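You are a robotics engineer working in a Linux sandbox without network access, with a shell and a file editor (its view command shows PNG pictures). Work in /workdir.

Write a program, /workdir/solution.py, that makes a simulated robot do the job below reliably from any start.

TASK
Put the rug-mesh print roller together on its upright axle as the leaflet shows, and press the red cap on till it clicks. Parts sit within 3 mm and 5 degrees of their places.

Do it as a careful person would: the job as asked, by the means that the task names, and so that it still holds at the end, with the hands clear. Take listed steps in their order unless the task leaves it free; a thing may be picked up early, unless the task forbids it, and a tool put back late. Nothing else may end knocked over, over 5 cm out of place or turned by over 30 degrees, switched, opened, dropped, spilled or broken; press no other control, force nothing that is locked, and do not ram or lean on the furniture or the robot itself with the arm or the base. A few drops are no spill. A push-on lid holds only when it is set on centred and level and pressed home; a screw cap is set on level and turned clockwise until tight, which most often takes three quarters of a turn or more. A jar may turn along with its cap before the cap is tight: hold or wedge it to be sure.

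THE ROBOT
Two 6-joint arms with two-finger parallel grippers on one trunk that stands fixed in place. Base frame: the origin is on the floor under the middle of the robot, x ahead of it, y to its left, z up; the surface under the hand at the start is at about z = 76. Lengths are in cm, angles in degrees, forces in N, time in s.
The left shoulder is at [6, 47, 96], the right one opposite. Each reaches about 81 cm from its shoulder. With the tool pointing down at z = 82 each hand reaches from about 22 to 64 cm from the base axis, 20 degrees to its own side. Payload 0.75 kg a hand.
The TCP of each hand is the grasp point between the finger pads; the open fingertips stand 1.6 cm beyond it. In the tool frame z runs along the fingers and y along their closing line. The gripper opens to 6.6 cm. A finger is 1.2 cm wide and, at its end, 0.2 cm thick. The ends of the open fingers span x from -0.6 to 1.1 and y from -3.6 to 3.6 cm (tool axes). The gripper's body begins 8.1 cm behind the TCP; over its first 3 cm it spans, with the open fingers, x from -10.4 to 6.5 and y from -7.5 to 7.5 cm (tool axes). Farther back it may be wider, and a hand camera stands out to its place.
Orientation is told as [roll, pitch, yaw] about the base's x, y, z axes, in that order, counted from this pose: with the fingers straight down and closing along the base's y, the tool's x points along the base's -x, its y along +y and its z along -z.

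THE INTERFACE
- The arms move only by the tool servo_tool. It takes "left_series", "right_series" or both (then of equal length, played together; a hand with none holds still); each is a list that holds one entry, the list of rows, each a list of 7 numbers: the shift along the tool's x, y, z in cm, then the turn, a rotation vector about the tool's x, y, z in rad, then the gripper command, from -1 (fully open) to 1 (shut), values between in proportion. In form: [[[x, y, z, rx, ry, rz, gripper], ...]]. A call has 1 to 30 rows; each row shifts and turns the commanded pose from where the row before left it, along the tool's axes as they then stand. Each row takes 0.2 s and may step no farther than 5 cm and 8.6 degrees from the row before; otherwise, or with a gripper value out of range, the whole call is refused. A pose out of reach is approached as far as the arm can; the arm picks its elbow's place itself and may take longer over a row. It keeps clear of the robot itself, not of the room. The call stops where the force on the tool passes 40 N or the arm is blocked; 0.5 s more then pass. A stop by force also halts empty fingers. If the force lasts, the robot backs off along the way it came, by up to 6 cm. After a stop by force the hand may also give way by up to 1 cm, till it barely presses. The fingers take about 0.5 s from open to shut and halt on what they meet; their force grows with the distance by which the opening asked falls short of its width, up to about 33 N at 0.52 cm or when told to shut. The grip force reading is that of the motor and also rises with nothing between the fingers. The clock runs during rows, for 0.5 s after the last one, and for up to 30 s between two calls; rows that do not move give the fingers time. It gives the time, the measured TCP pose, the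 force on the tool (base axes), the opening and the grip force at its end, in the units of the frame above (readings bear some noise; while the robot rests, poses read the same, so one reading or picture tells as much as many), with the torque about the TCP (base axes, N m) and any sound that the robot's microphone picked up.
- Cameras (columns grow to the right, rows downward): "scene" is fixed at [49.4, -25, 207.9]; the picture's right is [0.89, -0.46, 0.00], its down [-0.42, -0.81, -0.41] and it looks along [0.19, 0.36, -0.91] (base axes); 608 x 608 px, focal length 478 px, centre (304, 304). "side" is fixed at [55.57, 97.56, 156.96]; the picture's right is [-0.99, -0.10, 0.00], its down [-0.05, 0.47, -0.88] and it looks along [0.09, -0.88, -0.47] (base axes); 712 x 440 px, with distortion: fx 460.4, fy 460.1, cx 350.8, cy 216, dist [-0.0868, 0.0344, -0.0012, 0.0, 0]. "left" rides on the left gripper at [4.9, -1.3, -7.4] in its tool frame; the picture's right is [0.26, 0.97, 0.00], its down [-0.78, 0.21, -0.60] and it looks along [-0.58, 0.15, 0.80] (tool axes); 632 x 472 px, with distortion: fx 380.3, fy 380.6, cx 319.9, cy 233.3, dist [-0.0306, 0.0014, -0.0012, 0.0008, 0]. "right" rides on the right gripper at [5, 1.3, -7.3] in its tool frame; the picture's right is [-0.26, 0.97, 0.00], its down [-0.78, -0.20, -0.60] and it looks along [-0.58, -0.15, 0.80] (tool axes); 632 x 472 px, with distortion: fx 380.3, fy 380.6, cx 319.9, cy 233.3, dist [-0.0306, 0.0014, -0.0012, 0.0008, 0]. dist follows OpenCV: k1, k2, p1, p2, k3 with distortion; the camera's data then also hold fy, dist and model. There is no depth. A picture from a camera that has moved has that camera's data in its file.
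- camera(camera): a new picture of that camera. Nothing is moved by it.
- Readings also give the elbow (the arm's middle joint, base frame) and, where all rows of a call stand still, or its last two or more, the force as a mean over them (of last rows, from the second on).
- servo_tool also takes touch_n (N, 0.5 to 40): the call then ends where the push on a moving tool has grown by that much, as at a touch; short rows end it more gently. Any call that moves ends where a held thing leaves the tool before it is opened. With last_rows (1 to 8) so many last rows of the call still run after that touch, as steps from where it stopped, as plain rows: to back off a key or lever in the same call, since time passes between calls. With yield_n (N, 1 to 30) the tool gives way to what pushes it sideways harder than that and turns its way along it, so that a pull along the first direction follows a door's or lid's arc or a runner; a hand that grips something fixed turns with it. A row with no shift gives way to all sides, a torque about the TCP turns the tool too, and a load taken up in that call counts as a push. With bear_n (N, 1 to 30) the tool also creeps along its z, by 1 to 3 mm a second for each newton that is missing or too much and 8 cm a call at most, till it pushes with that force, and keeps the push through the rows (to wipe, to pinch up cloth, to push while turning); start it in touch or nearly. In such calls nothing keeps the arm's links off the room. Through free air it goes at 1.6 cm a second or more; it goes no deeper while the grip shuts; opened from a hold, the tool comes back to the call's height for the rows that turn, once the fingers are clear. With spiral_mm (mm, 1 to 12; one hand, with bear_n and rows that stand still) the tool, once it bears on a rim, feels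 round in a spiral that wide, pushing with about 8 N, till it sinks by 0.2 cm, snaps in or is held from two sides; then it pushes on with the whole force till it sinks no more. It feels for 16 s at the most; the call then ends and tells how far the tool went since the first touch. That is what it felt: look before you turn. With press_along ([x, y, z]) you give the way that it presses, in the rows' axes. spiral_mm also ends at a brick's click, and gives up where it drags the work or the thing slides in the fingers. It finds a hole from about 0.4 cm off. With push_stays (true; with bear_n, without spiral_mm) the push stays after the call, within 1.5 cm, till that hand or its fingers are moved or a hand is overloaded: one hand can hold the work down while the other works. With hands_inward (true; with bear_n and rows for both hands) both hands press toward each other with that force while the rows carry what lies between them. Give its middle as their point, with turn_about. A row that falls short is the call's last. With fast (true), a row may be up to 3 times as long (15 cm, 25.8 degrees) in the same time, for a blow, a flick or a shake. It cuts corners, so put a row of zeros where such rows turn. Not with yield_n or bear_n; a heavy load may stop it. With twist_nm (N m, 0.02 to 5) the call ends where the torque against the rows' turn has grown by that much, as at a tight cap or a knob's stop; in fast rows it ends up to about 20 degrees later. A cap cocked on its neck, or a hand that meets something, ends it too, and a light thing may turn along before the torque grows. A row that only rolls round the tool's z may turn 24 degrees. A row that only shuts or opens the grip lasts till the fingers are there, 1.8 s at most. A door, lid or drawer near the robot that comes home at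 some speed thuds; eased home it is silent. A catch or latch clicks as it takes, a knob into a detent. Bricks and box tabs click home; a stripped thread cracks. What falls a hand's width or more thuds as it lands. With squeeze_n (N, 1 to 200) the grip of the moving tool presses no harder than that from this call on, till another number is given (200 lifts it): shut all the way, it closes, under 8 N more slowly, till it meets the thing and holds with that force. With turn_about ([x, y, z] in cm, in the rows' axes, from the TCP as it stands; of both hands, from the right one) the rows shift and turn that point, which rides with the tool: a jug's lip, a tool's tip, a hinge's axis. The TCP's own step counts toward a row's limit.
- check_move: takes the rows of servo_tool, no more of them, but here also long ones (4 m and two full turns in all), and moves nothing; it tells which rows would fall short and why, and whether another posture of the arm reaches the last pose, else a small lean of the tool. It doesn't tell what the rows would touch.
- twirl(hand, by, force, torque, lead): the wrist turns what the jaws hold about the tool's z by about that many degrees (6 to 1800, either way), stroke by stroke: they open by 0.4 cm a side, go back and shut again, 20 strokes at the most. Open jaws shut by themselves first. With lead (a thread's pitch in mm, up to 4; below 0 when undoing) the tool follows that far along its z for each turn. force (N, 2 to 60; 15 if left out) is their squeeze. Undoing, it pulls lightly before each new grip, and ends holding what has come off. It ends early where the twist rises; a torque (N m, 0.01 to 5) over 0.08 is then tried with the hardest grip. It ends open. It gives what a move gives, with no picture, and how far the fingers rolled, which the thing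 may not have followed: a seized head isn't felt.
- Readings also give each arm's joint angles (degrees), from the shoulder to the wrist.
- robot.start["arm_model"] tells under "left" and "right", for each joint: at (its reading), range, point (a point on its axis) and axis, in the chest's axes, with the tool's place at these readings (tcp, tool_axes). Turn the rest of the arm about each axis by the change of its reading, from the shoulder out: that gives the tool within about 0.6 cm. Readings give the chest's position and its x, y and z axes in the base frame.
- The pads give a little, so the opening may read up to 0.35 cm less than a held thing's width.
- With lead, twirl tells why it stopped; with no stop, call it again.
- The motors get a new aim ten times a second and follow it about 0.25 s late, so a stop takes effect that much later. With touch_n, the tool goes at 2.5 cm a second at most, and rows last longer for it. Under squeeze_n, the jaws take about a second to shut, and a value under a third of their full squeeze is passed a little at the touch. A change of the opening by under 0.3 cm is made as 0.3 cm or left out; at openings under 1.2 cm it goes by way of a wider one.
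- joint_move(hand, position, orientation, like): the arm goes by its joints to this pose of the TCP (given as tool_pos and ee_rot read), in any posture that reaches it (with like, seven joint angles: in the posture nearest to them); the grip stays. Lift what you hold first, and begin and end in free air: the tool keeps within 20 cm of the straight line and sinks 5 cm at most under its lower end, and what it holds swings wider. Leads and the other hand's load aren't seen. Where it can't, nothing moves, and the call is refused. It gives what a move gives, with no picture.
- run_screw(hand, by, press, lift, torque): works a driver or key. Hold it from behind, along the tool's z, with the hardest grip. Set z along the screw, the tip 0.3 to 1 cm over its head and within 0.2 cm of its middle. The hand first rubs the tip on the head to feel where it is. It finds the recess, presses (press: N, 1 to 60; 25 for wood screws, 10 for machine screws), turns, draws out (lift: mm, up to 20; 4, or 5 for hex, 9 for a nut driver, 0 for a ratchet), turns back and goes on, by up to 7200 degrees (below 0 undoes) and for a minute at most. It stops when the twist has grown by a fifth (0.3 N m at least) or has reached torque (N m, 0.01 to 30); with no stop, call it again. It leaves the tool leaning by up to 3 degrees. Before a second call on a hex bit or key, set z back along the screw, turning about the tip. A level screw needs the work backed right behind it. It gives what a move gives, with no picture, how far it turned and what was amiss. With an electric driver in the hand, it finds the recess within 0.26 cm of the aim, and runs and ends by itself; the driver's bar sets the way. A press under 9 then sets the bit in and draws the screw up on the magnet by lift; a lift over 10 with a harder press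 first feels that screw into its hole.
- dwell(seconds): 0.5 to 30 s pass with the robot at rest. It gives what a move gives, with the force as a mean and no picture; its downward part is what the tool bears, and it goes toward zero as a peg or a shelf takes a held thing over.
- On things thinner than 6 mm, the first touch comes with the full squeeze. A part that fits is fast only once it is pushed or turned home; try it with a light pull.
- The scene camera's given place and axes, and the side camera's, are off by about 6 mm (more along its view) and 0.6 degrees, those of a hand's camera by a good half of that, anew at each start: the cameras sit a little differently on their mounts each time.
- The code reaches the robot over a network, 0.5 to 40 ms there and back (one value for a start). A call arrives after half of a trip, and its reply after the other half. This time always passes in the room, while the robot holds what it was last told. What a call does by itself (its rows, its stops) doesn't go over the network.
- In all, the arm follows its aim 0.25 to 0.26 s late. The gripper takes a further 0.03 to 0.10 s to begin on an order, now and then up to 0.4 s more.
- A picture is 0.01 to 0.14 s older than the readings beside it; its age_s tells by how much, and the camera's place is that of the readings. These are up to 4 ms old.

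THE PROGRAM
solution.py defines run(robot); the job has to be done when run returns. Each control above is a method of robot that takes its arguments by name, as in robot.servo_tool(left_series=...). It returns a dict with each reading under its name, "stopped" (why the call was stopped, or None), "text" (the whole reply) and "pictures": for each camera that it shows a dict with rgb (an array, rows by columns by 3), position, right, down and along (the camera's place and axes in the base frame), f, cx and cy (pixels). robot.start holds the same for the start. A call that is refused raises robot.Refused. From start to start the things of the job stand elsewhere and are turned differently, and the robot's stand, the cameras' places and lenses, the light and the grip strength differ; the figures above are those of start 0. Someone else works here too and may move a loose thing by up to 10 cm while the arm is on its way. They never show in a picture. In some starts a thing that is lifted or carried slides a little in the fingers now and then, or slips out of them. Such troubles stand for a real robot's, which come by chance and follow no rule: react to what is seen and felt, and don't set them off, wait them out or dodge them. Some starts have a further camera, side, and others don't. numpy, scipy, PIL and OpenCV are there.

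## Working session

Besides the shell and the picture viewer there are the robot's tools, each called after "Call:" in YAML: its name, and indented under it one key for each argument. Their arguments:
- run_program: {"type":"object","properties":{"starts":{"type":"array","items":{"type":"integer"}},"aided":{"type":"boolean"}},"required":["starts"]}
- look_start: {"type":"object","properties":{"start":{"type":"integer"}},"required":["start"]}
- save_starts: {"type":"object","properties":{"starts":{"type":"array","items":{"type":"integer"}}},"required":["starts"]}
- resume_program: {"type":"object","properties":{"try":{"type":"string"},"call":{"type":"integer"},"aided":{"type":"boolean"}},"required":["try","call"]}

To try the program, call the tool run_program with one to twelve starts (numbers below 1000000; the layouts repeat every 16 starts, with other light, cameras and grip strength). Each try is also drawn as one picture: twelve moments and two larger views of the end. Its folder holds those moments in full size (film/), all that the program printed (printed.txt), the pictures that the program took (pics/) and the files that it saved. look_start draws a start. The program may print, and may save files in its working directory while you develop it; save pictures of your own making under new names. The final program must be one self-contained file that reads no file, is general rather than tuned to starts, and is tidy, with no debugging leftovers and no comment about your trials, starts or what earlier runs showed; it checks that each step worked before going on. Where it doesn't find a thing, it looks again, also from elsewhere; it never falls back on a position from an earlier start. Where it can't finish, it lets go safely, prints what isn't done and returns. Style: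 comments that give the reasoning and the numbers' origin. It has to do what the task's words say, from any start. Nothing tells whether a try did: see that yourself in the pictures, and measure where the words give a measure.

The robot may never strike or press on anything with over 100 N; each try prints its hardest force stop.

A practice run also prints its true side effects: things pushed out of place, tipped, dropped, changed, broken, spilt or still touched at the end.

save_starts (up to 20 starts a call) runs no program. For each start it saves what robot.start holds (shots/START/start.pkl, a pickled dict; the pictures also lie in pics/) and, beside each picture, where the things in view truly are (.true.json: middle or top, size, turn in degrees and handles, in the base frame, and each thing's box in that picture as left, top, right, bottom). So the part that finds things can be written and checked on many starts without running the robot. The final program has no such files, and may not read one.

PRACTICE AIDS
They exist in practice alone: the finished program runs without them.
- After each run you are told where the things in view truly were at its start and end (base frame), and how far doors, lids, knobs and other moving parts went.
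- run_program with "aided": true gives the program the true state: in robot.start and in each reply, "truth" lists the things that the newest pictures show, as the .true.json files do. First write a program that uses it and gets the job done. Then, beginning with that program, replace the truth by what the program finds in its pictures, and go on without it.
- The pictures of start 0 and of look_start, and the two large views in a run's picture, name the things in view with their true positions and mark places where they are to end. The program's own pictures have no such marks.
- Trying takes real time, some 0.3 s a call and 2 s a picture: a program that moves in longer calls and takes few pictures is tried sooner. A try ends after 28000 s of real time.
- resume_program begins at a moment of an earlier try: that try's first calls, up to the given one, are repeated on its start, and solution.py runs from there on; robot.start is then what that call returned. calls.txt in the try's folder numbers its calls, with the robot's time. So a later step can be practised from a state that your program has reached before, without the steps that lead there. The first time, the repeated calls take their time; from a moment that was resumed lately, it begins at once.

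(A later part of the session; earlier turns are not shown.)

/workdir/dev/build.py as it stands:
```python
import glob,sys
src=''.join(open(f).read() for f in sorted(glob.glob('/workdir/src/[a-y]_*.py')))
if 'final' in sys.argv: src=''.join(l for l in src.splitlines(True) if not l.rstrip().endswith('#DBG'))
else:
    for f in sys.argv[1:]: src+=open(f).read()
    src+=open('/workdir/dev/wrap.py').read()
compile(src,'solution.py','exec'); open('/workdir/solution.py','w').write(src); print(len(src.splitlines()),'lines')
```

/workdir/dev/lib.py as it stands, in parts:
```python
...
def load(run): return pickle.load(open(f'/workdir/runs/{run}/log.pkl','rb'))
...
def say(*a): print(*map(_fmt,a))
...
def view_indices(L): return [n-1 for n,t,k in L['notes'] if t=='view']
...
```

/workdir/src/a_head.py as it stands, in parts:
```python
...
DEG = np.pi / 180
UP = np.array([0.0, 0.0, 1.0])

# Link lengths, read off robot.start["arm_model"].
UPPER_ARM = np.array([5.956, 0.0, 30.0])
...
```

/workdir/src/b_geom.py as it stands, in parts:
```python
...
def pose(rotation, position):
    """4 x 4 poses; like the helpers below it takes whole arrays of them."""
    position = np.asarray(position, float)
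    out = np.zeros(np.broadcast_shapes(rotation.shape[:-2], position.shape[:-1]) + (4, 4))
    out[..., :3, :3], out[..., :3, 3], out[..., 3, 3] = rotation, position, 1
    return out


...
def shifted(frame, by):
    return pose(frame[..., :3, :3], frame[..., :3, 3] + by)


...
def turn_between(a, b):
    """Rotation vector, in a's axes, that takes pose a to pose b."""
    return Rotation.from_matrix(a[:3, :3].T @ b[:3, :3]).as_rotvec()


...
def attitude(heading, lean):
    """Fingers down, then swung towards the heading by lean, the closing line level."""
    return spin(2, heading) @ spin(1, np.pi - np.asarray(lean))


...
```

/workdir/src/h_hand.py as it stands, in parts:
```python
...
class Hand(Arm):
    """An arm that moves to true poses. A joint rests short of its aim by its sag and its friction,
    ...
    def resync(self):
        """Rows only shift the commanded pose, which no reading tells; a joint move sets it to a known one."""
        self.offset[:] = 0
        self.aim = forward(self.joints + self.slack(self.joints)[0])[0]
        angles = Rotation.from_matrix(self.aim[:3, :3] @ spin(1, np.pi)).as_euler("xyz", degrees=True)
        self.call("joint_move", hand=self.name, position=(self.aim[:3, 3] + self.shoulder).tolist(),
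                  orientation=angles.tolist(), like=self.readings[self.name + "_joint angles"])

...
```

```bash
cd /workdir && head -60 runs/010_start3/notes.txt | cut -c1-220; echo; head -40 runs/010_start7/notes.txt | cut -c1-220
```

```text
  5 board [39.32 -5.59 76.00] 1.00
 20 cal left [0.98 0.96 0.97 0.96 0.97 0.93]
 29 cal left [0.98 0.97 0.96 0.96 0.97 0.92 0.96 0.96 0.82]
 29 axle left [2.49 3.48 0.03] [0.74 0.80 0.86] [82.00 81.00 81.00]
 45 cal right [0.97 0.97 0.92 0.98 0.92 0.91]
 54 cal right [0.97 0.98 0.93 0.98 0.91 0.91 0.88 0.99 0.97]
 54 axle right [2.52 3.50 -0.00] [0.85 0.94 0.92] [81.00 81.00 81.00]
 54 stock (core [-1.60 9.19 3.91] [0.00 -0.00 1.00] 0.92) (disc [-6.02 20.21 1.30] [0.01 0.01 1.00] 0.90) (disc [-4.10 1.19 1.31] [0.02 -0.00 1.00] 0.89) (cap [-7.39 -14.73 1.63] [-0.01 -0.00 1.00] 0.87) (sleeve [-4.68 -
 61 inspect left disc [-6.03 20.22 1.37] [0.03 -0.02 1.00] (0.83 0.85 0.85)
 61 grasp disc left 2.00 5.30 [0.00 0.00 1.00] True
 65 pregrasp [0.05 -0.00 -0.01] 0.79
 69 at grip [0.04 0.01 0.04] [-0.10 0.02 -0.44]
 70 gap 3.77 19.00
 74 hold disc [-0.01 0.01 1.47] moved [-0.04 0.01 0.01] 21.09 0.08 0.74 (0.74) 3.77
 77 hold disc [-0.01 0.01 1.49] moved [-0.00 0.00 0.02] 20.66 0.07 0.74 (0.74) 3.77
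 77 hover 0.63 0.00 [-0.57 0.71] [0.00 0.00 0.00]
 77 axle left [2.48 3.48 0.03] [0.54] [47.00]
 82 hold disc [-0.00 0.01 1.46] moved [0.01 0.00 -0.03] 21.00 0.02 0.73 (0.73) 3.77
 87 poised [0.12 -0.07 0.53]
 90 poised [-0.01 0.05 0.19]
 97 hold disc [-0.02 0.01 1.52] moved [-0.02 0.00 0.06] 20.17 -0.01 0.74 (0.75) 3.77
 97 sunk [-0.06 0.06 0.68] (2.20 -3.00 3.10)
111 lowered [0.05 0.00 0.07] (-0.40 2.00 2.60)
120 axle left [2.27 3.59 0.03] [0.58 0.58] [64.00 64.00]
120 inspect left disc [2.42 3.56 3.21] [-0.00 -0.00 1.00] (0.77 0.78 0.78)
120 seated? disc [0.15 -0.03 0.13] [-0.02 -0.09]
127 inspect right core [-1.63 9.18 3.92] [0.00 0.00 1.00] (0.89 0.89 0.89)
127 grasp core right 0.29 4.80 [0.00 0.00 1.00] True
131 pregrasp [-0.00 -0.01 -0.04] 0.79
140 at grip [0.11 0.06 0.09] [-0.01 0.80 -0.20]
141 gap 3.32 18.40
145 hold core [0.35 -0.02 2.01] moved [-0.04 -0.02 0.00] 30.00 -0.17 0.81 (0.81) 3.32
148 hold core [0.35 -0.02 2.01] moved [0.00 -0.00 0.00] 30.01 -0.17 0.77 (0.77) 3.32
148 hover 0.07 0.00 [0.00 0.24] [0.00 0.00 0.00]
148 axle right [2.37 3.69 -0.00] [0.97] [9.00]
152 hold core [0.36 -0.02 2.00] moved [0.00 0.00 -0.01] 29.97 -0.14 0.81 (0.81) 3.32
156 poised [0.12 0.09 0.29]
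161 poised [-0.03 -0.00 0.23]
168 hold core [0.36 -0.02 2.00] moved [0.00 -0.00 -0.00] 29.97 -0.20 0.79 (0.80) 3.32
168 sunk [0.00 -0.00 0.81] (2.40 2.10 3.10)
181 lowered [0.01 -0.03 -0.02] (-7.60 -9.50 1.90)
190 axle right [2.35 3.62 0.01] [0.83 0.81] [28.00 28.00]
190 inspect right core [2.35 3.62 6.51] [-0.01 0.00 1.00] (0.85 0.85 0.85)
190 seated? core [0.00 0.01 0.05] [-0.32 0.06]
196 inspect right sleeve [-4.71 -6.73 3.96] [0.00 -0.00 1.00] (0.43 0.43)
196 TROUBLE the sleeve is not where it was
201 board [39.32 -5.58 76.00] 1.00
216 cal left [0.99 0.98 0.92 0.97 0.91 0.87]
225 cal left [0.98 0.98 0.92 0.97 0.91 0.86 0.96 0.85 0.71]
225 axle left [2.36 3.62 -0.01] [0.53 0.80 0.71] [28.00 28.00 28.00]
241 cal right [0.98 0.99 0.94 0.98 0.94 0.92]
250 cal right [0.98 0.99 0.94 0.97 0.94 0.92 0.79 0.99 0.80]
250 axle right [2.39 3.64 0.01] [0.81 0.95 0.89] [28.00 28.00 28.00]
250 stock (disc [-4.09 1.20 1.30] [0.02 0.00 1.00] 0.89) (cap [-7.39 -14.72 1.62] [0.01 -0.02 1.00] 0.88) (sleeve [-4.70 -6.74 3.89] [-0.00 0.01 1.00] 0.68)
256 inspect right sleeve [-4.66 -6.70 3.84] [0.00 0.01 1.00] (0.42 0.42)
256 TROUBLE the sleeve is not where it was
261 board [39.32 -5.58 76.00] 1.00
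276 cal left [0.97 0.94 0.94 0.94 0.98 0.87]
285 cal left [0.97 0.94 0.93 0.94 0.97 0.86 0.96 0.87 0.72]
285 axle left [2.37 3.61 -0.01] [0.57 0.85 0.84] [28.00 28.00 28.00]

  5 board [41.16 0.20 76.00] 0.95
 20 cal left [0.98 0.97 0.92 0.88 0.92 0.91]
 29 cal left [0.98 0.97 0.92 0.88 0.92 0.90 0.92 0.95 0.92]
 29 axle left [2.54 3.51 0.01] [0.74 0.85 0.83] [81.00 81.00 81.00]
 45 cal right [0.99 0.94 0.93 0.87 0.91 0.83]
 54 cal right [0.99 0.94 0.94 0.87 0.91 0.83 0.88 0.96 0.96]
 54 axle right [2.49 3.48 -0.00] [0.85 0.94 0.90] [81.00 82.00 82.00]
 54 stock (core [-7.60 -6.32 3.90] [-0.00 0.00 1.00] 0.92) (disc [-5.60 9.18 1.28] [0.01 0.02 1.00] 0.91) (disc [-9.62 3.07 1.07] [-0.36 0.01 0.93] 0.90) (cap [0.92 -17.14 1.61] [-0.00 0.00 1.00] 0.87) (sleeve [14.25 -10
 60 inspect right disc [-5.60 9.17 1.30] [0.01 0.02 1.00] (0.90 0.90 0.90)
 60 grasp disc right 1.96 5.30 [0.00 0.00 1.00] True
 65 pregrasp [-0.01 -0.02 0.03] 0.78
 69 at grip [-0.06 -0.01 0.05] [0.21 0.14 0.28]
 70 gap 3.81 18.50
 74 hold disc [0.18 -0.01 1.39] moved [0.05 -0.01 -0.02] 29.39 0.14 0.75 (0.75) 3.81
 77 hold disc [0.18 -0.01 1.41] moved [-0.00 -0.00 0.02] 29.15 0.26 0.74 (0.75) 3.81
 77 hover 0.42 0.00 [-0.33 -0.39] [0.00 0.00 0.00]
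 77 axle right [2.80 3.62 0.02] [0.55] [37.00]
 81 hold disc [0.18 -0.01 1.41] moved [-0.00 -0.00 0.01] 29.14 0.31 0.76 (0.75) 3.81
 86 poised [-0.05 0.05 0.26]
 93 hold disc [0.15 -0.01 1.38] moved [-0.03 -0.00 -0.04] 49.98 -0.91 0.15 (0.13 0.74 0.74 0.74 0.74) 3.81
 93 sunk [-0.13 -0.29 0.19] (3.60 5.90 7.30)
 96 hold disc [0.16 -0.01 1.34] moved [0.01 0.00 -0.04] 58.39 -1.77 0.18 (0.66) 3.81
 96 hover 5.58 2.20 [2.45 8.35] [0.00 0.00 0.00]
 96 TROUBLE the disc cannot go on the axle from this grip
 99 TROUBLE no place for the disc
102 TROUBLE no place for the disc
105 TROUBLE no place for the disc
108 TROUBLE no place for the disc
111 TROUBLE no place for the disc
114 TROUBLE no place for the disc
117 TROUBLE no place for the disc
120 TROUBLE no place for the disc
123 TROUBLE no place for the disc
126 calls 126 pics 25 real 411.10 cpu 28.74
```

```bash
cd /workdir && grep -v -e ' cal ' -e ' board ' runs/010_start14/notes.txt | cut -c1-200 | head -130
```

```text
 29 axle left [2.48 3.48 0.00] [0.80 0.85 0.90] [82.00 81.00 81.00]
 54 axle right [2.49 3.46 -0.01] [0.78 0.89 0.81] [81.00 81.00 81.00]
 54 stock (disc [-3.31 2.78 1.26] [0.02 0.01 1.00] 0.92) (core [-1.70 -8.33 3.88] [-0.00 0.00 1.00] 0.92) (disc [-10.71 20.22 0.82] [-0.24 0.00 0.97] 0.83) (cap [-10.44 -4.66 0.81] [-0.99 0.10 0.06] 0
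 60 stock (disc [-3.31 2.78 1.26] [0.02 0.01 1.00] 0.92) (core [-1.70 -8.33 3.88] [-0.00 0.00 1.00] 0.92) (disc [-10.71 20.22 0.82] [-0.24 0.00 0.97] 0.83) (cap [-10.44 -4.66 0.81] [-0.99 0.10 0.06] 0
 67 stock (disc [-3.31 2.78 1.26] [0.02 0.01 1.00] 0.92) (core [-1.70 -8.33 3.88] [-0.00 0.00 1.00] 0.92) (disc [-10.71 20.22 0.82] [-0.24 0.00 0.97] 0.83) (cap [-10.44 -4.66 0.81] [-0.99 0.10 0.06] 0
 74 stock (disc [-3.31 2.78 1.26] [0.02 0.01 1.00] 0.92) (core [-1.70 -8.33 3.88] [-0.00 0.00 1.00] 0.92) (disc [-10.71 20.22 0.82] [-0.24 0.00 0.97] 0.83) (cap [-10.44 -4.66 0.81] [-0.99 0.10 0.06] 0
 81 stock (disc [-3.31 2.78 1.26] [0.02 0.01 1.00] 0.92) (core [-1.70 -8.33 3.88] [-0.00 0.00 1.00] 0.92) (disc [-10.71 20.22 0.82] [-0.24 0.00 0.97] 0.83) (cap [-10.44 -4.66 0.81] [-0.99 0.10 0.06] 0
 88 stock (disc [-3.31 2.78 1.26] [0.02 0.01 1.00] 0.92) (core [-1.70 -8.33 3.88] [-0.00 0.00 1.00] 0.92) (disc [-10.71 20.22 0.82] [-0.24 0.00 0.97] 0.83) (cap [-10.44 -4.66 0.81] [-0.99 0.10 0.06] 0
 95 stock (disc [-3.31 2.78 1.26] [0.02 0.01 1.00] 0.92) (core [-1.70 -8.33 3.88] [-0.00 0.00 1.00] 0.92) (disc [-10.71 20.22 0.82] [-0.24 0.00 0.97] 0.83) (cap [-10.44 -4.66 0.81] [-0.99 0.10 0.06] 0
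101 inspect left disc [-10.68 20.23 0.89] [-0.23 -0.01 0.97] (0.79 0.80 0.80)
101 grasp disc left 2.65 5.30 [0.00 0.00 1.00] True
105 pregrasp [-0.06 0.01 -0.01] 0.76
110 at grip [-0.01 -0.05 0.04] [0.32 -0.19 -0.52]
111 gap 3.77 19.10
115 hold disc [-0.06 -0.01 1.36] moved [-0.05 -0.01 -0.13] 26.52 0.01 0.39 (0.46 0.27 0.23 0.23 0.30) 3.77
118 hold disc [-0.07 -0.00 1.37] moved [-0.01 0.00 0.01] 25.42 0.23 0.71 (0.75) 3.77
118 hover 0.15 0.00 [-0.66 1.19] [0.00 0.00 0.00]
118 axle left [2.46 3.50 0.00] [0.80] [41.00]
122 hold disc [-0.08 0.00 1.39] moved [-0.01 0.00 0.01] 25.35 0.43 0.75 (0.76) 3.77
126 poised [-0.06 -0.03 0.26]
133 hold disc [-0.08 0.00 1.41] moved [-0.01 0.00 0.02] 25.10 0.58 0.74 (0.74) 3.77
133 sunk [0.04 -0.05 1.09] (-7.20 9.70 0.70)
146 lowered [0.07 0.02 -0.02] (1.30 -1.40 2.50)
155 axle left [2.61 3.55 -0.01] [0.72 0.67] [64.00 64.00]
155 inspect left disc [2.56 3.50 3.08] [0.00 -0.00 1.00] (0.77 0.78 0.78)
155 seated? disc [-0.05 -0.05 0.04] [0.18 -0.06]
162 inspect right core [-1.71 -8.33 3.88] [-0.00 0.00 1.00] (0.42 0.42 0.57 0.56 0.50)
162 TROUBLE the core is not where it was
191 axle left [2.64 3.55 0.01] [0.72 0.88 0.86] [64.00 64.00 64.00]
216 axle right [2.62 3.55 0.03] [0.86 0.88 0.83] [64.00 64.00 64.00]
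216 stock (disc [-3.32 2.79 1.29] [0.02 0.00 1.00] 0.93) (core [-1.70 -8.32 3.89] [-0.00 0.00 1.00] 0.92) (cap [-10.43 -4.66 0.81] [-0.99 0.09 0.07] 0.83) (sleeve [7.23 22.73 3.84] [-0.01 0.00 1.00] 0
222 inspect right core [-1.71 -8.33 3.91] [-0.00 0.00 1.00] (0.62 0.62 0.53)
222 grasp core right 0.87 4.80 [0.00 0.00 1.00] True
228 pregrasp [0.00 0.02 -0.02] 0.80
237 at grip [-0.02 -0.01 0.00] [0.40 0.57 -0.02]
238 gap 3.28 17.90
242 hold core [0.26 -0.02 2.18] moved [-0.09 -0.02 -0.01] 22.12 -0.95 0.71 (0.78) 3.28
245 hold core [0.28 -0.02 2.16] moved [0.01 0.00 -0.02] 21.96 -0.99 0.73 (0.73) 3.28
245 hover 0.14 0.00 [-0.47 -0.42] [0.00 0.00 0.00]
245 axle right [2.65 3.55 0.03] [0.89] [11.00]
249 hold core [0.28 -0.02 2.17] moved [-0.00 -0.00 0.00] 21.98 -1.01 0.73 (0.74) 3.28
255 poised [-0.02 0.02 0.28]
262 hold core [0.28 -0.02 2.17] moved [0.00 -0.00 0.00] 21.98 -1.02 0.77 (0.77) 3.28
262 sunk [-0.12 -0.08 0.62] (0.80 -0.10 3.10)
274 lowered [0.05 -0.03 -0.12] (-7.50 -10.50 2.00)
283 axle right [2.67 3.43 0.03] [0.93 0.63] [28.00 28.00]
283 inspect right core [2.64 3.40 6.54] [0.01 -0.00 1.00] (0.64 0.65 0.64 0.50)
283 seated? core [-0.04 -0.03 0.05] [0.80 -0.09]
290 inspect left sleeve [7.21 22.69 3.90] [-0.00 -0.00 1.00] (0.58 0.59 0.59)
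290 grasp sleeve left 0.79 5.44 [0.00 0.00 1.00] True
296 pregrasp [-0.05 -0.03 -0.03] 0.69
304 at grip [0.08 0.05 0.00] [0.03 0.86 -0.24]
305 gap 4.03 11.50
309 hold sleeve [0.18 0.01 2.13] moved [-0.13 0.01 -0.03] 21.31 -0.01 0.64 (0.44) 4.03
312 hold sleeve [0.19 0.00 2.09] moved [0.01 -0.01 -0.05] 21.16 -0.19 0.67 (0.68) 4.03
312 hover 0.80 0.00 [-0.51 0.19] [0.00 0.00 0.00]
312 core [0.09 0.01 0.00] [0.09 -0.14 6.44] 0.45
319 hold sleeve [0.19 0.00 2.08] moved [0.00 -0.00 -0.01] 21.14 -0.25 0.67 (0.64) 4.03
323 poised [0.05 -0.08 0.38]
326 poised [-0.07 0.07 -0.08]
332 poised [-0.02 0.05 0.24]
341 hold sleeve [-1.31 0.01 2.57] moved [-1.51 0.01 0.49] -22.83 0.49 0.50 (0.48 0.51 0.53 0.46 0.42) 4.03
341 sunk [-2.42 3.21 -1.07] (5.90 -6.70 4.60)
341 TROUBLE the sleeve cannot go on the axle from this grip
343 set down [-4.50 9.00 3.85] [0.00 0.00 1.00] 1.38
380 axle left [2.46 3.46 0.00] [0.66 0.84 0.76] [28.00 28.00 28.00]
405 axle right [2.43 3.46 0.01] [0.90 0.95 0.89] [28.00 28.00 28.00]
405 stock (disc [-3.31 2.77 1.28] [0.02 -0.00 1.00] 0.91) (cap [-10.42 -4.67 0.82] [-0.99 0.10 0.09] 0.78) (sleeve [-3.03 9.70 2.93] [0.77 0.64 -0.01] 0.62)
412 inspect left sleeve [-3.01 9.67 2.96] [0.77 0.64 -0.02] (0.69 0.42)
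412 grasp sleeve left 3.70 5.44 [0.00 0.00 1.00] True
416 pregrasp [-0.01 0.15 0.05] 0.68
422 at grip [-0.01 0.06 -0.04] [0.24 0.21 0.55]
423 gap 4.00 11.60
427 hold sleeve [0.47 -0.00 2.02] moved [-0.10 -0.00 0.07] 38.18 0.17 0.59 (0.41) 4.00
430 hold sleeve [0.46 -0.00 2.04] moved [-0.01 -0.00 0.02] 38.23 0.25 0.54 (0.44 0.44 0.32 0.29 0.29) 4.00
430 hover 0.43 0.00 [0.04 0.18] [0.00 0.00 0.00]
430 core [0.00 0.00 0.00] [0.18 -0.06 6.45] 0.00
430 TROUBLE the core is not where it was
432 set down [-4.50 -3.00 3.85] [-0.00 0.00 1.00] 1.44
469 axle left [2.45 3.47 0.00] [0.63 0.89 0.89] [28.00 28.00 28.00]
494 axle right [2.42 3.47 0.02] [0.88 0.94 0.90] [28.00 28.00 28.00]
494 stock (disc [-3.32 2.79 1.27] [0.02 -0.00 1.00] 0.87) (cap [-10.44 -4.65 0.81] [-0.99 0.09 0.07] 0.82) (sleeve [-4.57 -3.19 3.85] [-0.01 -0.00 1.00] 0.74)
501 inspect left sleeve [-4.56 -3.17 3.83] [0.00 0.00 1.00] (0.73 0.73 0.73)
501 grasp sleeve left 0.40 5.44 [0.00 0.00 1.00] True
505 pregrasp [-0.02 0.04 0.06] 0.76
512 at grip [-0.02 0.07 -0.05] [-0.03 0.02 0.08]
513 gap 4.00 11.90
517 hold sleeve [0.27 0.00 1.97] moved [0.03 0.00 -0.08] 29.61 0.04 0.65 (0.48) 4.00
520 hold sleeve [0.26 0.00 1.97] moved [-0.00 -0.00 0.00] 29.86 -0.02 0.66 (0.64) 4.00
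520 hover 0.11 0.00 [-0.22 0.06] [0.00 0.00 0.00]
520 core [-0.10 0.01 -0.00] [0.08 -0.06 6.44] 0.27
527 hold sleeve [0.28 0.01 1.96] moved [0.01 0.00 -0.02] 29.88 -0.05 0.67 (0.60) 4.00
533 poised [0.02 0.07 0.11]
540 poised [-0.09 -0.03 0.23]
544 poised [0.02 0.01 0.23]
551 hold sleeve [0.28 0.01 1.95] moved [0.00 -0.00 -0.00] 29.90 -0.04 0.68 (0.59) 4.00
551 sunk [-0.08 0.00 0.74] (0.50 0.10 3.60)
563 lowered [0.08 0.06 0.00] (-1.20 3.50 1.30)
572 axle left [2.55 3.49 -0.01] [0.41 0.93] [28.00 28.00]
572 inspect left sleeve [2.50 3.50 6.49] [0.00 0.00 1.00] (0.75 0.75 0.75)
572 seated? sleeve [-0.05 0.01 0.10] [0.20 0.03]
579 inspect right disc [-3.34 2.76 1.32] [0.01 0.02 1.00] (0.60 0.61 0.61)
579 grasp disc right 1.13 5.30 [0.00 0.00 1.00] True
583 pregrasp [-0.01 -0.01 0.03] 0.81
587 at grip [-0.02 0.03 0.00] [-0.06 0.60 -0.24]
588 gap 3.77 18.50
592 hold disc [0.05 -0.01 1.41] moved [-0.11 -0.01 -0.11] 21.89 0.16 0.60 (0.67) 3.77
595 hold disc [0.02 -0.01 1.47] moved [-0.03 -0.00 0.06] 21.14 0.12 0.76 (0.77) 3.77
595 hover 0.09 0.00 [-0.29 -0.64] [0.00 0.00 0.00]
595 axle right [2.52 3.46 0.02] [0.74] [21.00]
599 hold disc [0.02 -0.01 1.47] moved [0.00 -0.00 0.00] 21.04 0.12 0.74 (0.74) 3.77
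603 poised [-0.09 0.07 0.23]
608 poised [-0.05 -0.00 0.22]
615 hold disc [0.01 -0.01 1.48] moved [-0.01 -0.00 0.01] 21.07 0.12 0.55 (0.50) 3.77
615 sunk [0.05 -0.01 0.94] (1.10 3.40 2.00)
618 lowered [0.02 0.04 0.04] (-4.00 -5.30 3.00)
627 axle right [2.50 3.49 0.00] [0.93 0.95] [24.00 24.00]
627 inspect right disc [2.51 3.47 9.85] [0.00 0.00 1.00] (0.37 0.37)
627 TROUBLE the disc is not where it was
655 axle left [2.52 3.51 0.02] [0.76 0.84 0.83] [28.00 28.00 28.00]
680 axle right [2.51 3.46 0.01] [0.87 0.84 0.85] [28.00 28.00 28.00]
680 stock (cap [-10.44 -4.67 0.81] [-0.99 0.08 0.07] 0.83) (disc [2.51 3.46 9.82] [-0.04 0.00 1.00] 0.78)
686 axle right [2.55 3.45 -0.02] [0.97 0.95] [24.00 24.00]
686 inspect right disc [2.53 3.43 9.78] [-0.04 0.00 1.00] (0.58 0.61 0.60)
686 seated? disc [-0.03 -0.02 -0.05] [-2.39 0.10]
692 inspect right cap [-10.39 -4.65 0.77] [-0.99 0.08 0.07] (0.68 0.66 0.66 0.55)
692 grasp cap right 12.30 3.10 [0.00 0.00 1.00] False
698 pregrasp [0.01 -0.02 0.01] 0.56
700 TROUBLE something is in the way of the fingers
702 TROUBLE the right arm did not get where it was sent
```

```bash
cd /workdir && cat dev/show.py; cat dev/hold.py | head -40
```

```text
exec(open('/workdir/dev/lib.py').read())
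L=load(sys.argv[1]); ims=[]
for n in sys.argv[2:]:
    r=L['calls'][int(n)-1][2]; im=list(r['pictures'].values())[0]['rgb'].copy()
    im=cv2.resize(im,(632,472)); cv2.putText(im,n,(5,25),0,.8,(255,255,0),2); ims.append(im)
G=grid(ims,min(len(ims),2 if len(ims)<=4 else 3))
if len(ims)>4: G=cv2.resize(G,None,fx=.75,fy=.75,interpolation=cv2.INTER_AREA)
save('/workdir/tmp/a.png',G)
exec(open('/workdir/dev/lib.py').read())
L=load(sys.argv[1]); ims=[]
for i in view_indices(L):
    k=[k for n,t,k in L['notes'] if t=='view' and n==i+1][0]
    if not k['held']: continue
    v=view_of(L,i); v.camera=v.arm.mount(); kind,fr=k['held']
    ax=fr[:3,2]*[1,0,1]; p=Part(kind,pose(along(ax),fr[:3,3]*[1,0,1]))
    if kind!=globals().get('lastk') or i-lasti>30: p0=p
    lastk=kind; lasti=i
    a=refine(p0,[v],[.15,.02,.15],0.3*DEG,(8,6,4,3,2)); b=refine(p0,[v],[.5,.03,.5],np.array([1,15])*DEG,(16,10,6,4,3,2))
    say(i,kind,'snug',a.centre,lean_of(a)/DEG,a.merit,'loose',b.centre,lean_of(b)/DEG,b.axis[1]/DEG,b.merit)
    if kind in sys.argv[2:]:
        _,e,cam,_=seen_in(v,a.shape,a.frame,mesh_outline if kind=='sleeve' else outline)
        ims.append(crop(v,v.pixels(a.centre[None])[0],140 if kind!='cap' else 70,1.5 if kind!='cap' else 3,[(v.pixels(e.points[e.weight>0],cam),(255,0,255))]))
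if ims: save('/workdir/tmp/a.png',grid(ims,3))
```

```bash
cd /workdir && grep -v -e ' cal ' -e ' board ' runs/010_start14/notes.txt | cut -c1-200 | tail -n +131; python - <<'E'
exec(open('/workdir/dev/lib.py').read())
L=load('010_start14')
print([i+1 for i in view_indices(L)][20:90])
E
python dev/show.py 010_start14 159 162 312 319 341 430
```

```text
730 axle left [2.53 3.48 0.02] [0.78 0.95 0.78] [24.00 24.00 24.00]
756 axle right [2.48 3.47 0.03] [0.95 0.94 0.93] [24.00 24.00 24.00]
756 stock (cap [-10.44 -4.66 0.82] [-0.99 0.09 0.09] 0.81)
762 inspect right cap [-10.44 -4.72 0.95] [-0.99 0.10 0.10] (0.67 0.66 0.66 0.53)
762 grasp cap right 5.42 3.10 [0.00 0.00 1.00] True
765 TROUBLE the right arm did not get where it was sent
767 TROUBLE the right arm did not get where it was sent
795 axle left [2.51 3.45 -0.01] [0.84 0.96 0.81] [24.00 24.00 24.00]
821 axle right [2.49 3.49 -0.01] [0.94 0.96 0.97] [24.00 24.00 24.00]
821 stock (cap [-10.42 -4.67 0.81] [-0.99 0.09 0.08] 0.77)
827 inspect right cap [-10.43 -4.67 0.76] [-0.99 0.09 0.08] (0.69 0.66 0.66 0.55)
827 grasp cap right 12.21 3.10 [0.00 0.00 1.00] False
833 pregrasp [0.08 -0.02 0.02] 0.56
835 TROUBLE something is in the way of the fingers
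837 TROUBLE the right arm did not get where it was sent
840 calls 840 pics 191 real 2450.09 cpu 153.77
[71, 74, 78, 81, 85, 88, 92, 95, 98, 101, 105, 115, 118, 122, 133, 152, 155, 159, 162, 170, 173, 176, 179, 182, 185, 188, 191, 195, 198, 201, 204, 207, 210, 213, 216, 219, 222, 228, 242, 245, 249, 262, 280, 283, 287, 290, 296, 309, 312, 319, 341, 359, 362, 365, 368, 371, 374, 377, 380, 384, 387, 390, 393, 396, 399, 402, 405, 409, 412, 416]
```

View /workdir/tmp/a.png

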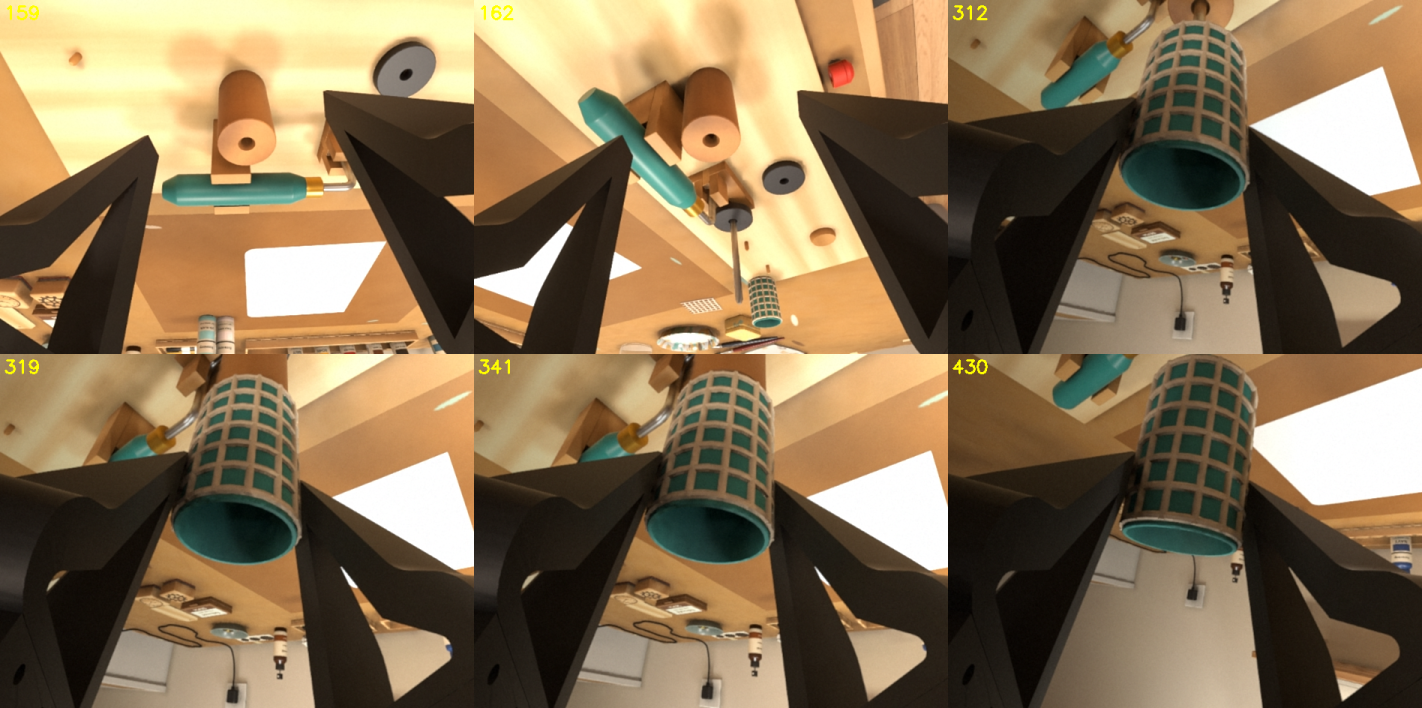

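```bash
cd /workdir && python - <<'E'
exec(open('/workdir/dev/lib.py').read())
L=load('010_start14')
A={n:k for n,t,k in L['notes'] if t=='aim'}
for n in list(range(690,706))+list(range(760,770)):
    c=L['calls'][n-1]; r=c[2]
    if n in A:
        k=A[n]; say(n,c[0],len(c[1].get('right_series',[[]])[0]),k['hand'],'aim',k['aim']/DEG,'j',np.array(r['right_joint angles']),'pos',np.array(r['right_tool_pos']),'F',np.array(r['right_contact_force']),r['stopped'])
print(L['calls'][701][2]['text'][:600])
print(L['calls'][764][2]['text'][:600])
E
python dev/show.py 010_start14 689 692 698 833
```

```text
690 servo_tool 14 right aim [52.49 16.97 109.09 4.41 46.51 -35.86] j [52.70 17.20 0.00 109.20 4.20 46.70 -35.60] pos [30.07 -13.63 85.32] F [0.10 1.80 3.20] None
691 servo_tool 1 right aim [52.49 16.97 109.09 4.41 46.51 -35.86] j [52.70 17.20 0.00 109.20 4.20 46.70 -35.60] pos [30.07 -13.64 85.30] F [-0.50 0.80 4.00] None
693 servo_tool 3 right aim [52.49 16.97 109.09 4.41 46.51 -35.86] j [52.50 17.40 0.00 109.30 4.20 46.60 -35.80] pos [30.13 -13.72 85.15] F [0.30 1.50 3.40] None
694 servo_tool 19 right aim [75.24 24.47 108.33 -55.85 52.10 -61.73] j [75.00 24.80 0.00 108.40 -55.40 52.20 -62.20] pos [29.57 -9.12 85.32] F [0.60 -0.60 2.10] None
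695 servo_tool 5 right aim [75.27 31.03 108.89 -61.33 48.09 -53.79] j [75.00 27.50 0.00 108.50 -57.40 50.70 -59.00] pos [29.62 -9.08 83.38] F [1.10 0.40 2.80] None
696 servo_tool 2 right aim [75.65 34.62 108.16 -63.45 46.98 -50.22] j [75.00 27.60 0.00 108.50 -57.40 50.60 -59.00] pos [29.62 -9.09 83.35] F [1.20 0.70 3.20] None
697 servo_tool 2 right aim [76.14 35.71 108.70 -64.55 46.53 -48.03] j [75.00 27.60 0.00 108.60 -57.50 50.60 -58.70] pos [29.60 -9.08 83.27] F [0.80 1.40 4.20] None
699 servo_tool 2 right aim [76.54 34.67 108.70 -63.45 47.19 -49.17] j [75.40 27.60 0.00 108.60 -56.90 51.10 -59.10] pos [29.25 -9.16 83.24] F [1.60 3.40 -3.30] None
700 servo_tool 2 right aim [76.08 35.07 108.73 -64.07 46.76 -48.80] j [75.40 27.60 0.00 108.70 -57.20 50.80 -59.10] pos [29.30 -9.09 83.20] F [-0.20 2.60 0.50] None
701 joint_move 0 left aim [-25.89 -23.60 120.53 1.02 84.59 0.81] j [75.40 27.60 0.00 108.70 -57.20 50.80 -59.10] pos [29.30 -9.10 83.19] F [0.20 3.00 0.30] None
702 servo_tool 7 right aim [76.25 20.75 105.78 -53.34 55.20 -67.63] j [75.50 16.80 0.00 102.20 -48.30 61.30 -76.90] pos [29.52 -8.29 93.60] F [-0.50 -0.20 -5.80] None
703 joint_move 0 left aim [-25.70 -23.23 120.86 0.94 84.69 0.92] j [75.50 16.80 0.00 102.10 -48.20 61.30 -76.90] pos [29.52 -8.28 93.62] F [0.70 0.80 -4.40] None
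704 joint_move 0 right aim [75.48 16.58 102.27 -48.20 61.32 -76.87] j [75.50 16.90 0.00 102.30 -48.10 61.40 -76.90] pos [29.47 -8.40 93.41] F [0.80 0.80 2.30] None
705 servo_tool 26 right aim [24.72 -26.90 122.52 -1.43 84.40 2.44] j [24.90 -26.00 0.00 122.60 -1.40 84.20 2.00] pos [25.93 -38.28 102.18] F [4.70 2.80 2.20] None
760 servo_tool 14 right aim [52.36 17.24 108.46 4.60 47.07 -36.17] j [52.80 17.60 0.00 108.60 4.50 47.20 -35.90] pos [30.02 -13.41 85.28] F [-0.90 0.50 4.10] None
761 servo_tool 1 right aim [52.36 17.24 108.46 4.60 47.07 -36.17] j [52.80 17.60 0.00 108.70 4.50 47.20 -35.90] pos [30.02 -13.42 85.27] F [-0.50 1.80 3.10] None
763 servo_tool 3 right aim [52.36 17.24 108.46 4.60 47.07 -36.17] j [52.60 17.70 0.00 108.80 4.70 46.90 -36.20] pos [30.07 -13.53 85.13] F [1.00 2.10 1.80] None
764 servo_tool 21 right aim [76.98 26.32 107.93 -61.00 56.08 -55.36] j [76.90 26.90 0.00 108.00 -61.00 56.30 -55.10] pos [29.75 -9.08 85.37] F [1.60 1.00 3.80] None
765 servo_tool 5 right aim [77.12 33.03 108.13 -65.32 52.51 -47.86] j [76.90 28.00 0.00 108.10 -61.70 55.70 -53.80] pos [29.74 -9.09 84.53] F [0.30 1.10 3.50] None
766 joint_move 0 left aim [-25.03 -23.54 120.01 0.53 85.24 1.52] j [76.90 28.00 0.00 108.10 -61.70 55.70 -53.80] pos [29.74 -9.09 84.52] F [1.10 1.00 3.90] None
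767 servo_tool 6 right aim [76.97 19.81 105.86 -57.09 60.09 -62.76] j [77.00 17.50 0.00 104.00 -54.10 64.20 -68.60] pos [29.70 -9.20 93.61] F [0.10 -0.40 -5.40] None
768 joint_move 0 left aim [-24.74 -23.24 120.32 0.55 85.23 1.61] j [77.00 17.50 0.00 104.00 -54.10 64.20 -68.60] pos [29.70 -9.19 93.63] F [1.20 0.20 -5.20] None
769 joint_move 0 right aim [76.98 17.34 104.01 -54.03 64.43 -68.57] j [76.90 17.60 0.00 104.20 -53.90 64.20 -68.60] pos [29.67 -9.32 93.42] F [0.30 1.20 2.30] None
time_s: 887.8
left_tool_pos: [26.47, 37.52, 102.17]
left_ee_rot: [0.9, 1.8, -26.7]
left_contact_force: [-1.6, -1.2, 1.5]
left_torque: [0.04, -0.09, 0.16]
left_finger_gap: 6.58
left_grip_force: 0.0
left_joint angles: [25.7, -23.6, 0.0, 120.8, -0.9, 84.7, -1.0]
left_elbow: [0.09, 49.8, 125.9]
right_tool_pos: [29.52, -8.29, 93.6]
right_ee_rot: [-0.6, 41.9, 176.5]
right_contact_force: [-0.5, -0.2, -5.8]
right_torque: [0.13, -0.01, 0.06]
right_finger_gap: 3.1
right_grip_force: 0.2
right_joint angles: [75.5, 16.8, 0.0, 102.2, -48.3, 61.3, -76.9]
right_elbow: [9.62, -33.1, 123.0]
right joints allow a
time_s: 974.7
left_tool_pos: [26.49, 37.76, 102.74]
left_ee_rot: [0.5, 1.4, -26.4]
left_contact_force: [0.7, -1.1, 0.6]
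left_torque: [-0.02, -0.02, 0.05]
left_finger_gap: 6.58
left_grip_force: 0.0
left_joint angles: [24.7, -24.2, 0.0, 120.2, -0.5, 85.4, -1.7]
left_elbow: [-0.21, 49.9, 125.79]
right_tool_pos: [29.74, -9.09, 84.53]
right_ee_rot: [-2.6, 47.2, 171.9]
right_contact_force: [0.3, 1.1, 3.5]
right_torque: [-0.1, 0.0, -0.06]
right_finger_gap: 3.1
right_grip_force: 0.0
right_joint angles: [76.9, 28.0, 0.0, 108.1, -61.7, 55.7, -53.8]
right_elbow: [10.4, -28.21, 119.7]
right hand out of re
```

View /workdir/tmp/a.png

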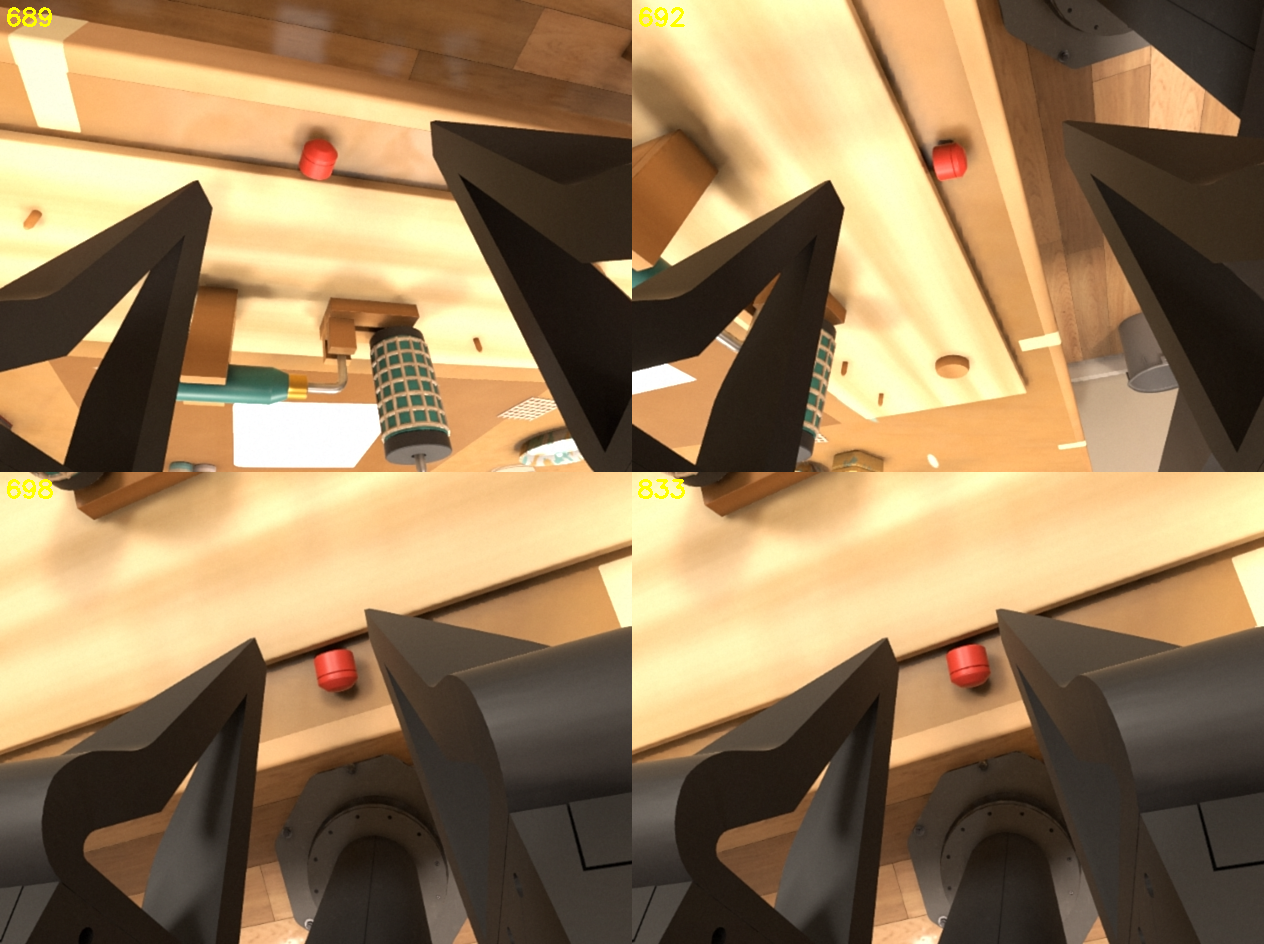

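```bash
cd /workdir && python - <<'E'
exec(open('/workdir/dev/lib.py').read())
L=load('010_start14')
for n in (694,695,696,699,702,765,767):
    t=L['calls'][n-1][2]['text']; print(n,t[t.index('right_elbow'):].split('\n',1)[1][:700]); print()
print(L['calls'][701][2].keys())
from collections import Counter
C=Counter()
import re
for run in ('010_start0','010_start3','010_start5','010_start7','010_start14'):
    L=load(run)
    for c in L['calls']:
        t=c[2]['text']
        if 'right_elbow' in t:
            for l in t[t.index('right_elbow'):].split('\n')[1:]: C[re.sub(r'-?[\d.]+','#',l)[:150]]+=1
for k,v in C.most_common(): print(v,k)
print(L['start']['arm_model']['right'])
E
```

```text
694 right joints allow a turn about the tool's z of: [230.0, -110.0]
chest position: [0.01, 0.0, 96.0]
chest axes: [[1.0, 0.0, 0.0], [0.0, 1.0, 0.0], [0.0, 0.0, 1.0]]

695 right hand out of reach, approached as far as the arm can: row 2 (row 2: the arm would meet the robot's body; short by 0.5 cm and 0.0 degrees)
right joints allow a turn about the tool's z of: [230.0, -110.0]
chest position: [0.01, 0.0, 96.0]
chest axes: [[1.0, 0.0, 0.0], [0.0, 1.0, 0.0], [0.0, 0.0, 1.0]]

696 right hand out of reach, approached as far as the arm can: row 1 (row 1: the arm would meet the robot's body; short by 2.2 cm and 0.0 degrees)
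right joints allow a turn about the tool's z of: [230.0, -110.0]
chest position: [0.01, 0.0, 96.0]
chest axes: [[1.0, 0.0, 0.0], [0.0, 1.0, 0.0], [0.0, 0.0, 1.0]]

699 right joints allow a turn about the tool's z of: [230.0, -110.0]
chest position: [0.01, 0.0, 96.0]
chest axes: [[1.0, 0.0, 0.0], [0.0, 1.0, 0.0], [0.0, 0.0, 1.0]]

702 right joints allow a turn about the tool's z of: [250.0, -90.0]
chest position: [0.01, 0.0, 96.0]
chest axes: [[1.0, 0.0, 0.0], [0.0, 1.0, 0.0], [0.0, 0.0, 1.0]]

765 right hand out of reach, approached as far as the arm can: row 1 (row 1: the arm would meet the robot's body; short by 0.6 cm and 0.0 degrees)
right joints allow a turn about the tool's z of: [0.0, 0.0]
chest position: [0.01, 0.0, 96.0]
chest axes: [[1.0, 0.0, 0.0], [0.0, 1.0, 0.0], [0.0, 0.0, 1.0]]

767 right joints allow a turn about the tool's z of: [240.0, -100.0]
chest position: [0.01, 0.0, 96.0]
chest axes: [[1.0, 0.0, 0.0], [0.0, 1.0, 0.0], [0.0, 0.0, 1.0]]

dict_keys(['stopped', 'text', 'time_s', 'left_tool_pos', 'left_ee_rot', 'left_contact_force', 'left_torque', 'left_finger_gap', 'left_grip_force', 'left_joint angles', 'left_elbow', 'right_tool_pos', 'right_ee_rot', 'right_contact_force', 'right_torque', 'right_finger_gap', 'right_grip_force', 'right_joint angles', 'right_elbow', "right joints allow a turn about the tool's z of", 'chest position', 'chest axes', 'pictures'])
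1928 chest position: [#, #, #]
1928 chest axes: [[#, #, #], [#, #, #], [#, #, #]]
1139 left joints allow a turn about the tool's z of: [#, #]
716 right joints allow a turn about the tool's z of: [#, #]
7 right hand out of reach, approached as far as the arm can: row # (row #: the arm would meet the robot's body; short by # cm and # degrees)
2 heard: snap
{'at': [51.09, 12.25, 0.0, 80.75, 0.03, 88.26, 50.83], 'range': [[-175.0, 175.0], [-104.0, 70.0], [0.0, 0.0], [2.0, 178.0], [-175.0, 175.0], [-105.0, 126.0], [-175.0, 175.0]], 'point': [[6.0, -47.0, -4.81], [6.0, -47.0, 0.0], [6.0, -47.0, 0.0], [13.65, -37.52, 28.05], [26.2, -21.98, 27.01], [32.47, -14.21, 26.48], [32.32, -14.38, 16.01]], 'axis': [[0.0, 0.0, 1.0], [-0.7781, 0.6281, 0.0], [0.0, 0.0, 0.0], [-0.7781, 0.6281, 0.0], [0.6273, 0.777, -0.0523], [-0.7781, 0.6281, 0.0006], [-0.0142, -0.0167, -0.9998]], 'slides': [False, False, False, False, False, False, False], 'tcp': [32.2, -14.54, 6.52], 'tool_axes': [[-0.9999, -0.0036, 0.0135], [-0.0038, 0.9999, -0.0166], [-0.0134, -0.0167, -0.9998]]}
```

```bash
cd /workdir && python - <<'E'
exec(open('/workdir/dev/lib.py').read())
a=cv2.imread('start0/pics/000_side.png'); b=cv2.imread('start0/pics/000_scene.png')
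a=cv2.resize(a,(int(712*608/440),608))
cv2.imwrite('tmp/a.png',np.hstack([a,b]))
E
```

```text
(no output)
```

View /workdir/tmp/a.png

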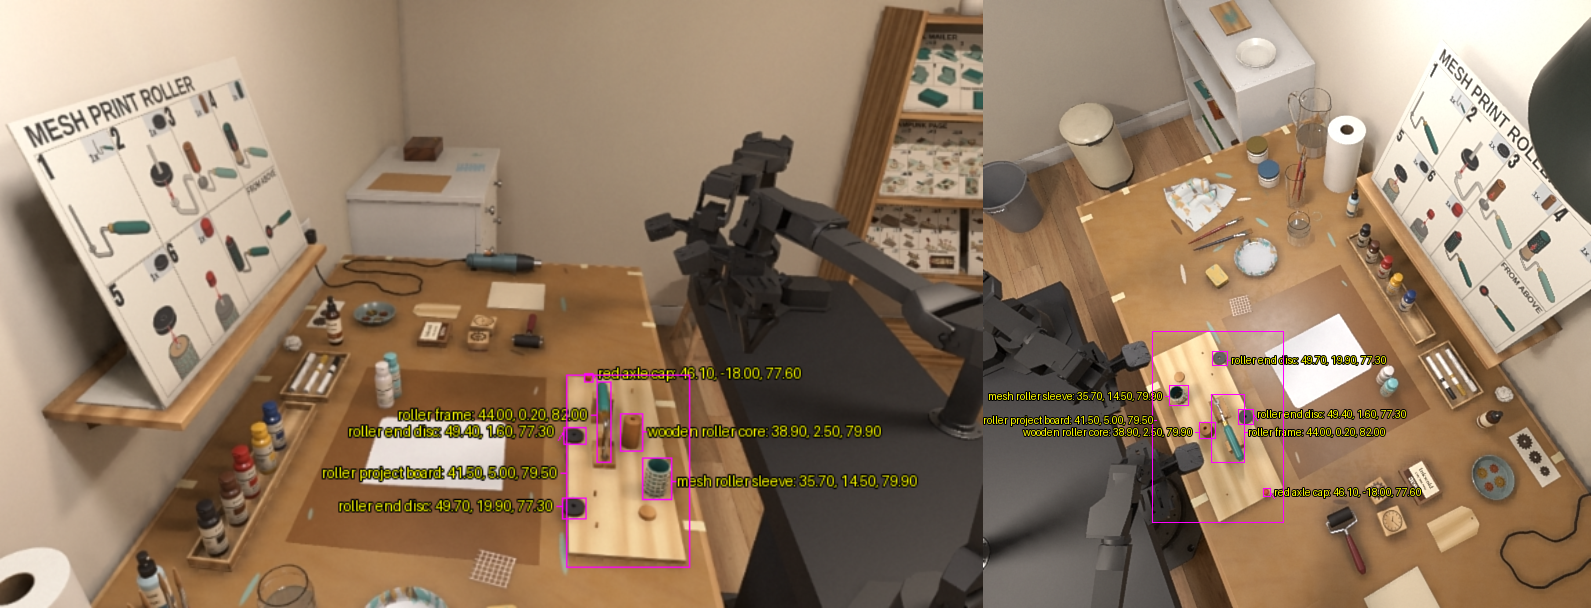

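```bash
cd /workdir && cat > dev/x_body.py <<'E'

def run(robot):
    hand = Hand(robot, "right"); hand.resync()
    def row(a, b): return [*(inv(a) @ b)[:3, 3], *turn_between(a, b), -1]
    def probe(h, lean, p, d):
        a = pose(attitude(h * DEG, lean * DEG), np.array(p, float) - hand.shoulder); b = shifted(a, np.array(d, float))
        up = shifted(a, max(0, 108 - p[2]) * UP)
        r = robot.check_move(right_series=[np.array([row(hand.aim, up), row(up, a), row(a, b)]).tolist()])
        say(h, lean, p, d, r['text'][:400].replace('\n', ' | '))
    for z in (70, 76, 80, 85, 88, 92):
        probe(0, 0, (32, -15, z), (-24, 0, 0))
    for y in (-30, 0): probe(0, 0, (32, y, 80), (-24, 0, 0))
    probe(0, 0, (10, -15, 108), (0, 0, -25))
    probe(0, 0, (14, -15, 108), (0, 0, -25))
    probe(0, 0, (17, -15, 108), (0, 0, -25))
    for z in (78, 81, 84, 88):
        probe(170, 0, (36, -15, z), (-24, 0, 0))
        probe(176, -42, (38, -9, z), (-20, 0, 0))
        probe(0, 30, (38, -9, z), (-20, 0, 0))
        probe(0, 50, (42, -9, z), (-24, 0, 0))
        probe(90, 30, (38, -9, z), (-24, 0, 0))
E
python dev/build.py dev/x_body.py
```

```text
1703 lines
```

Call:
run_program:
  starts: [14]

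```text
start 14: the program ran to its end; ended at 1 s after 32 calls; force stops 0; side effects: none; picture: runs/011_start14/film.png
truly, at the start (base frame, cm): roller end disc middle [30.8, 15.2, 76.9], turned -36.0 degrees; wooden roller core middle [39.8, -13.3, 79.9], turned -177.0 degrees; mesh roller sleeve middle [48.7, 17.7, 79.9], turned 121.0 degrees; roller end disc middle [38.2, -2.2, 77.3], turned 161.0 degrees; red axle cap middle [31.1, -9.6, 76.8], turned 94.0 degrees; roller frame middle [44.0, -9.8, 82.0], turned -90.0 degrees; roller project board middle [41.5, -5.0, 79.5], turned -90.0 degrees; rug grip mesh middle [61.9, 22.6, 76.1], its own corners [[59.6, 25.9, 76.1], [58.5, 20.5, 76.1], [64.6, 19.2, 76.1], [65.7, 24.7, 76.1]], 100% lying open; sponge middle [59.5, 34.0, 77.4]
truly, at the end (base frame, cm): roller end disc middle [30.8, 15.2, 76.9], turned -36.0 degrees; wooden roller core middle [39.8, -13.3, 79.9], turned -177.0 degrees; mesh roller sleeve middle [48.7, 17.7, 79.9], turned 121.0 degrees; roller end disc middle [38.2, -2.2, 77.3], turned 161.0 degrees; red axle cap middle [31.1, -9.6, 76.8], turned 94.0 degrees; roller frame middle [44.0, -9.8, 82.0], turned -90.0 degrees; roller project board middle [41.5, -5.0, 79.5], turned -90.0 degrees; rug grip mesh middle [61.9, 22.6, 76.1], its own corners [[59.6, 25.9, 76.1], [58.5, 20.5, 76.1], [64.6, 19.2, 76.1], [65.7, 24.7, 76.1]], 100% lying open; sponge middle [59.5, 34.0, 77.4]
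 32 calls 32 pics 0 real 8.78 cpu 0.07
```

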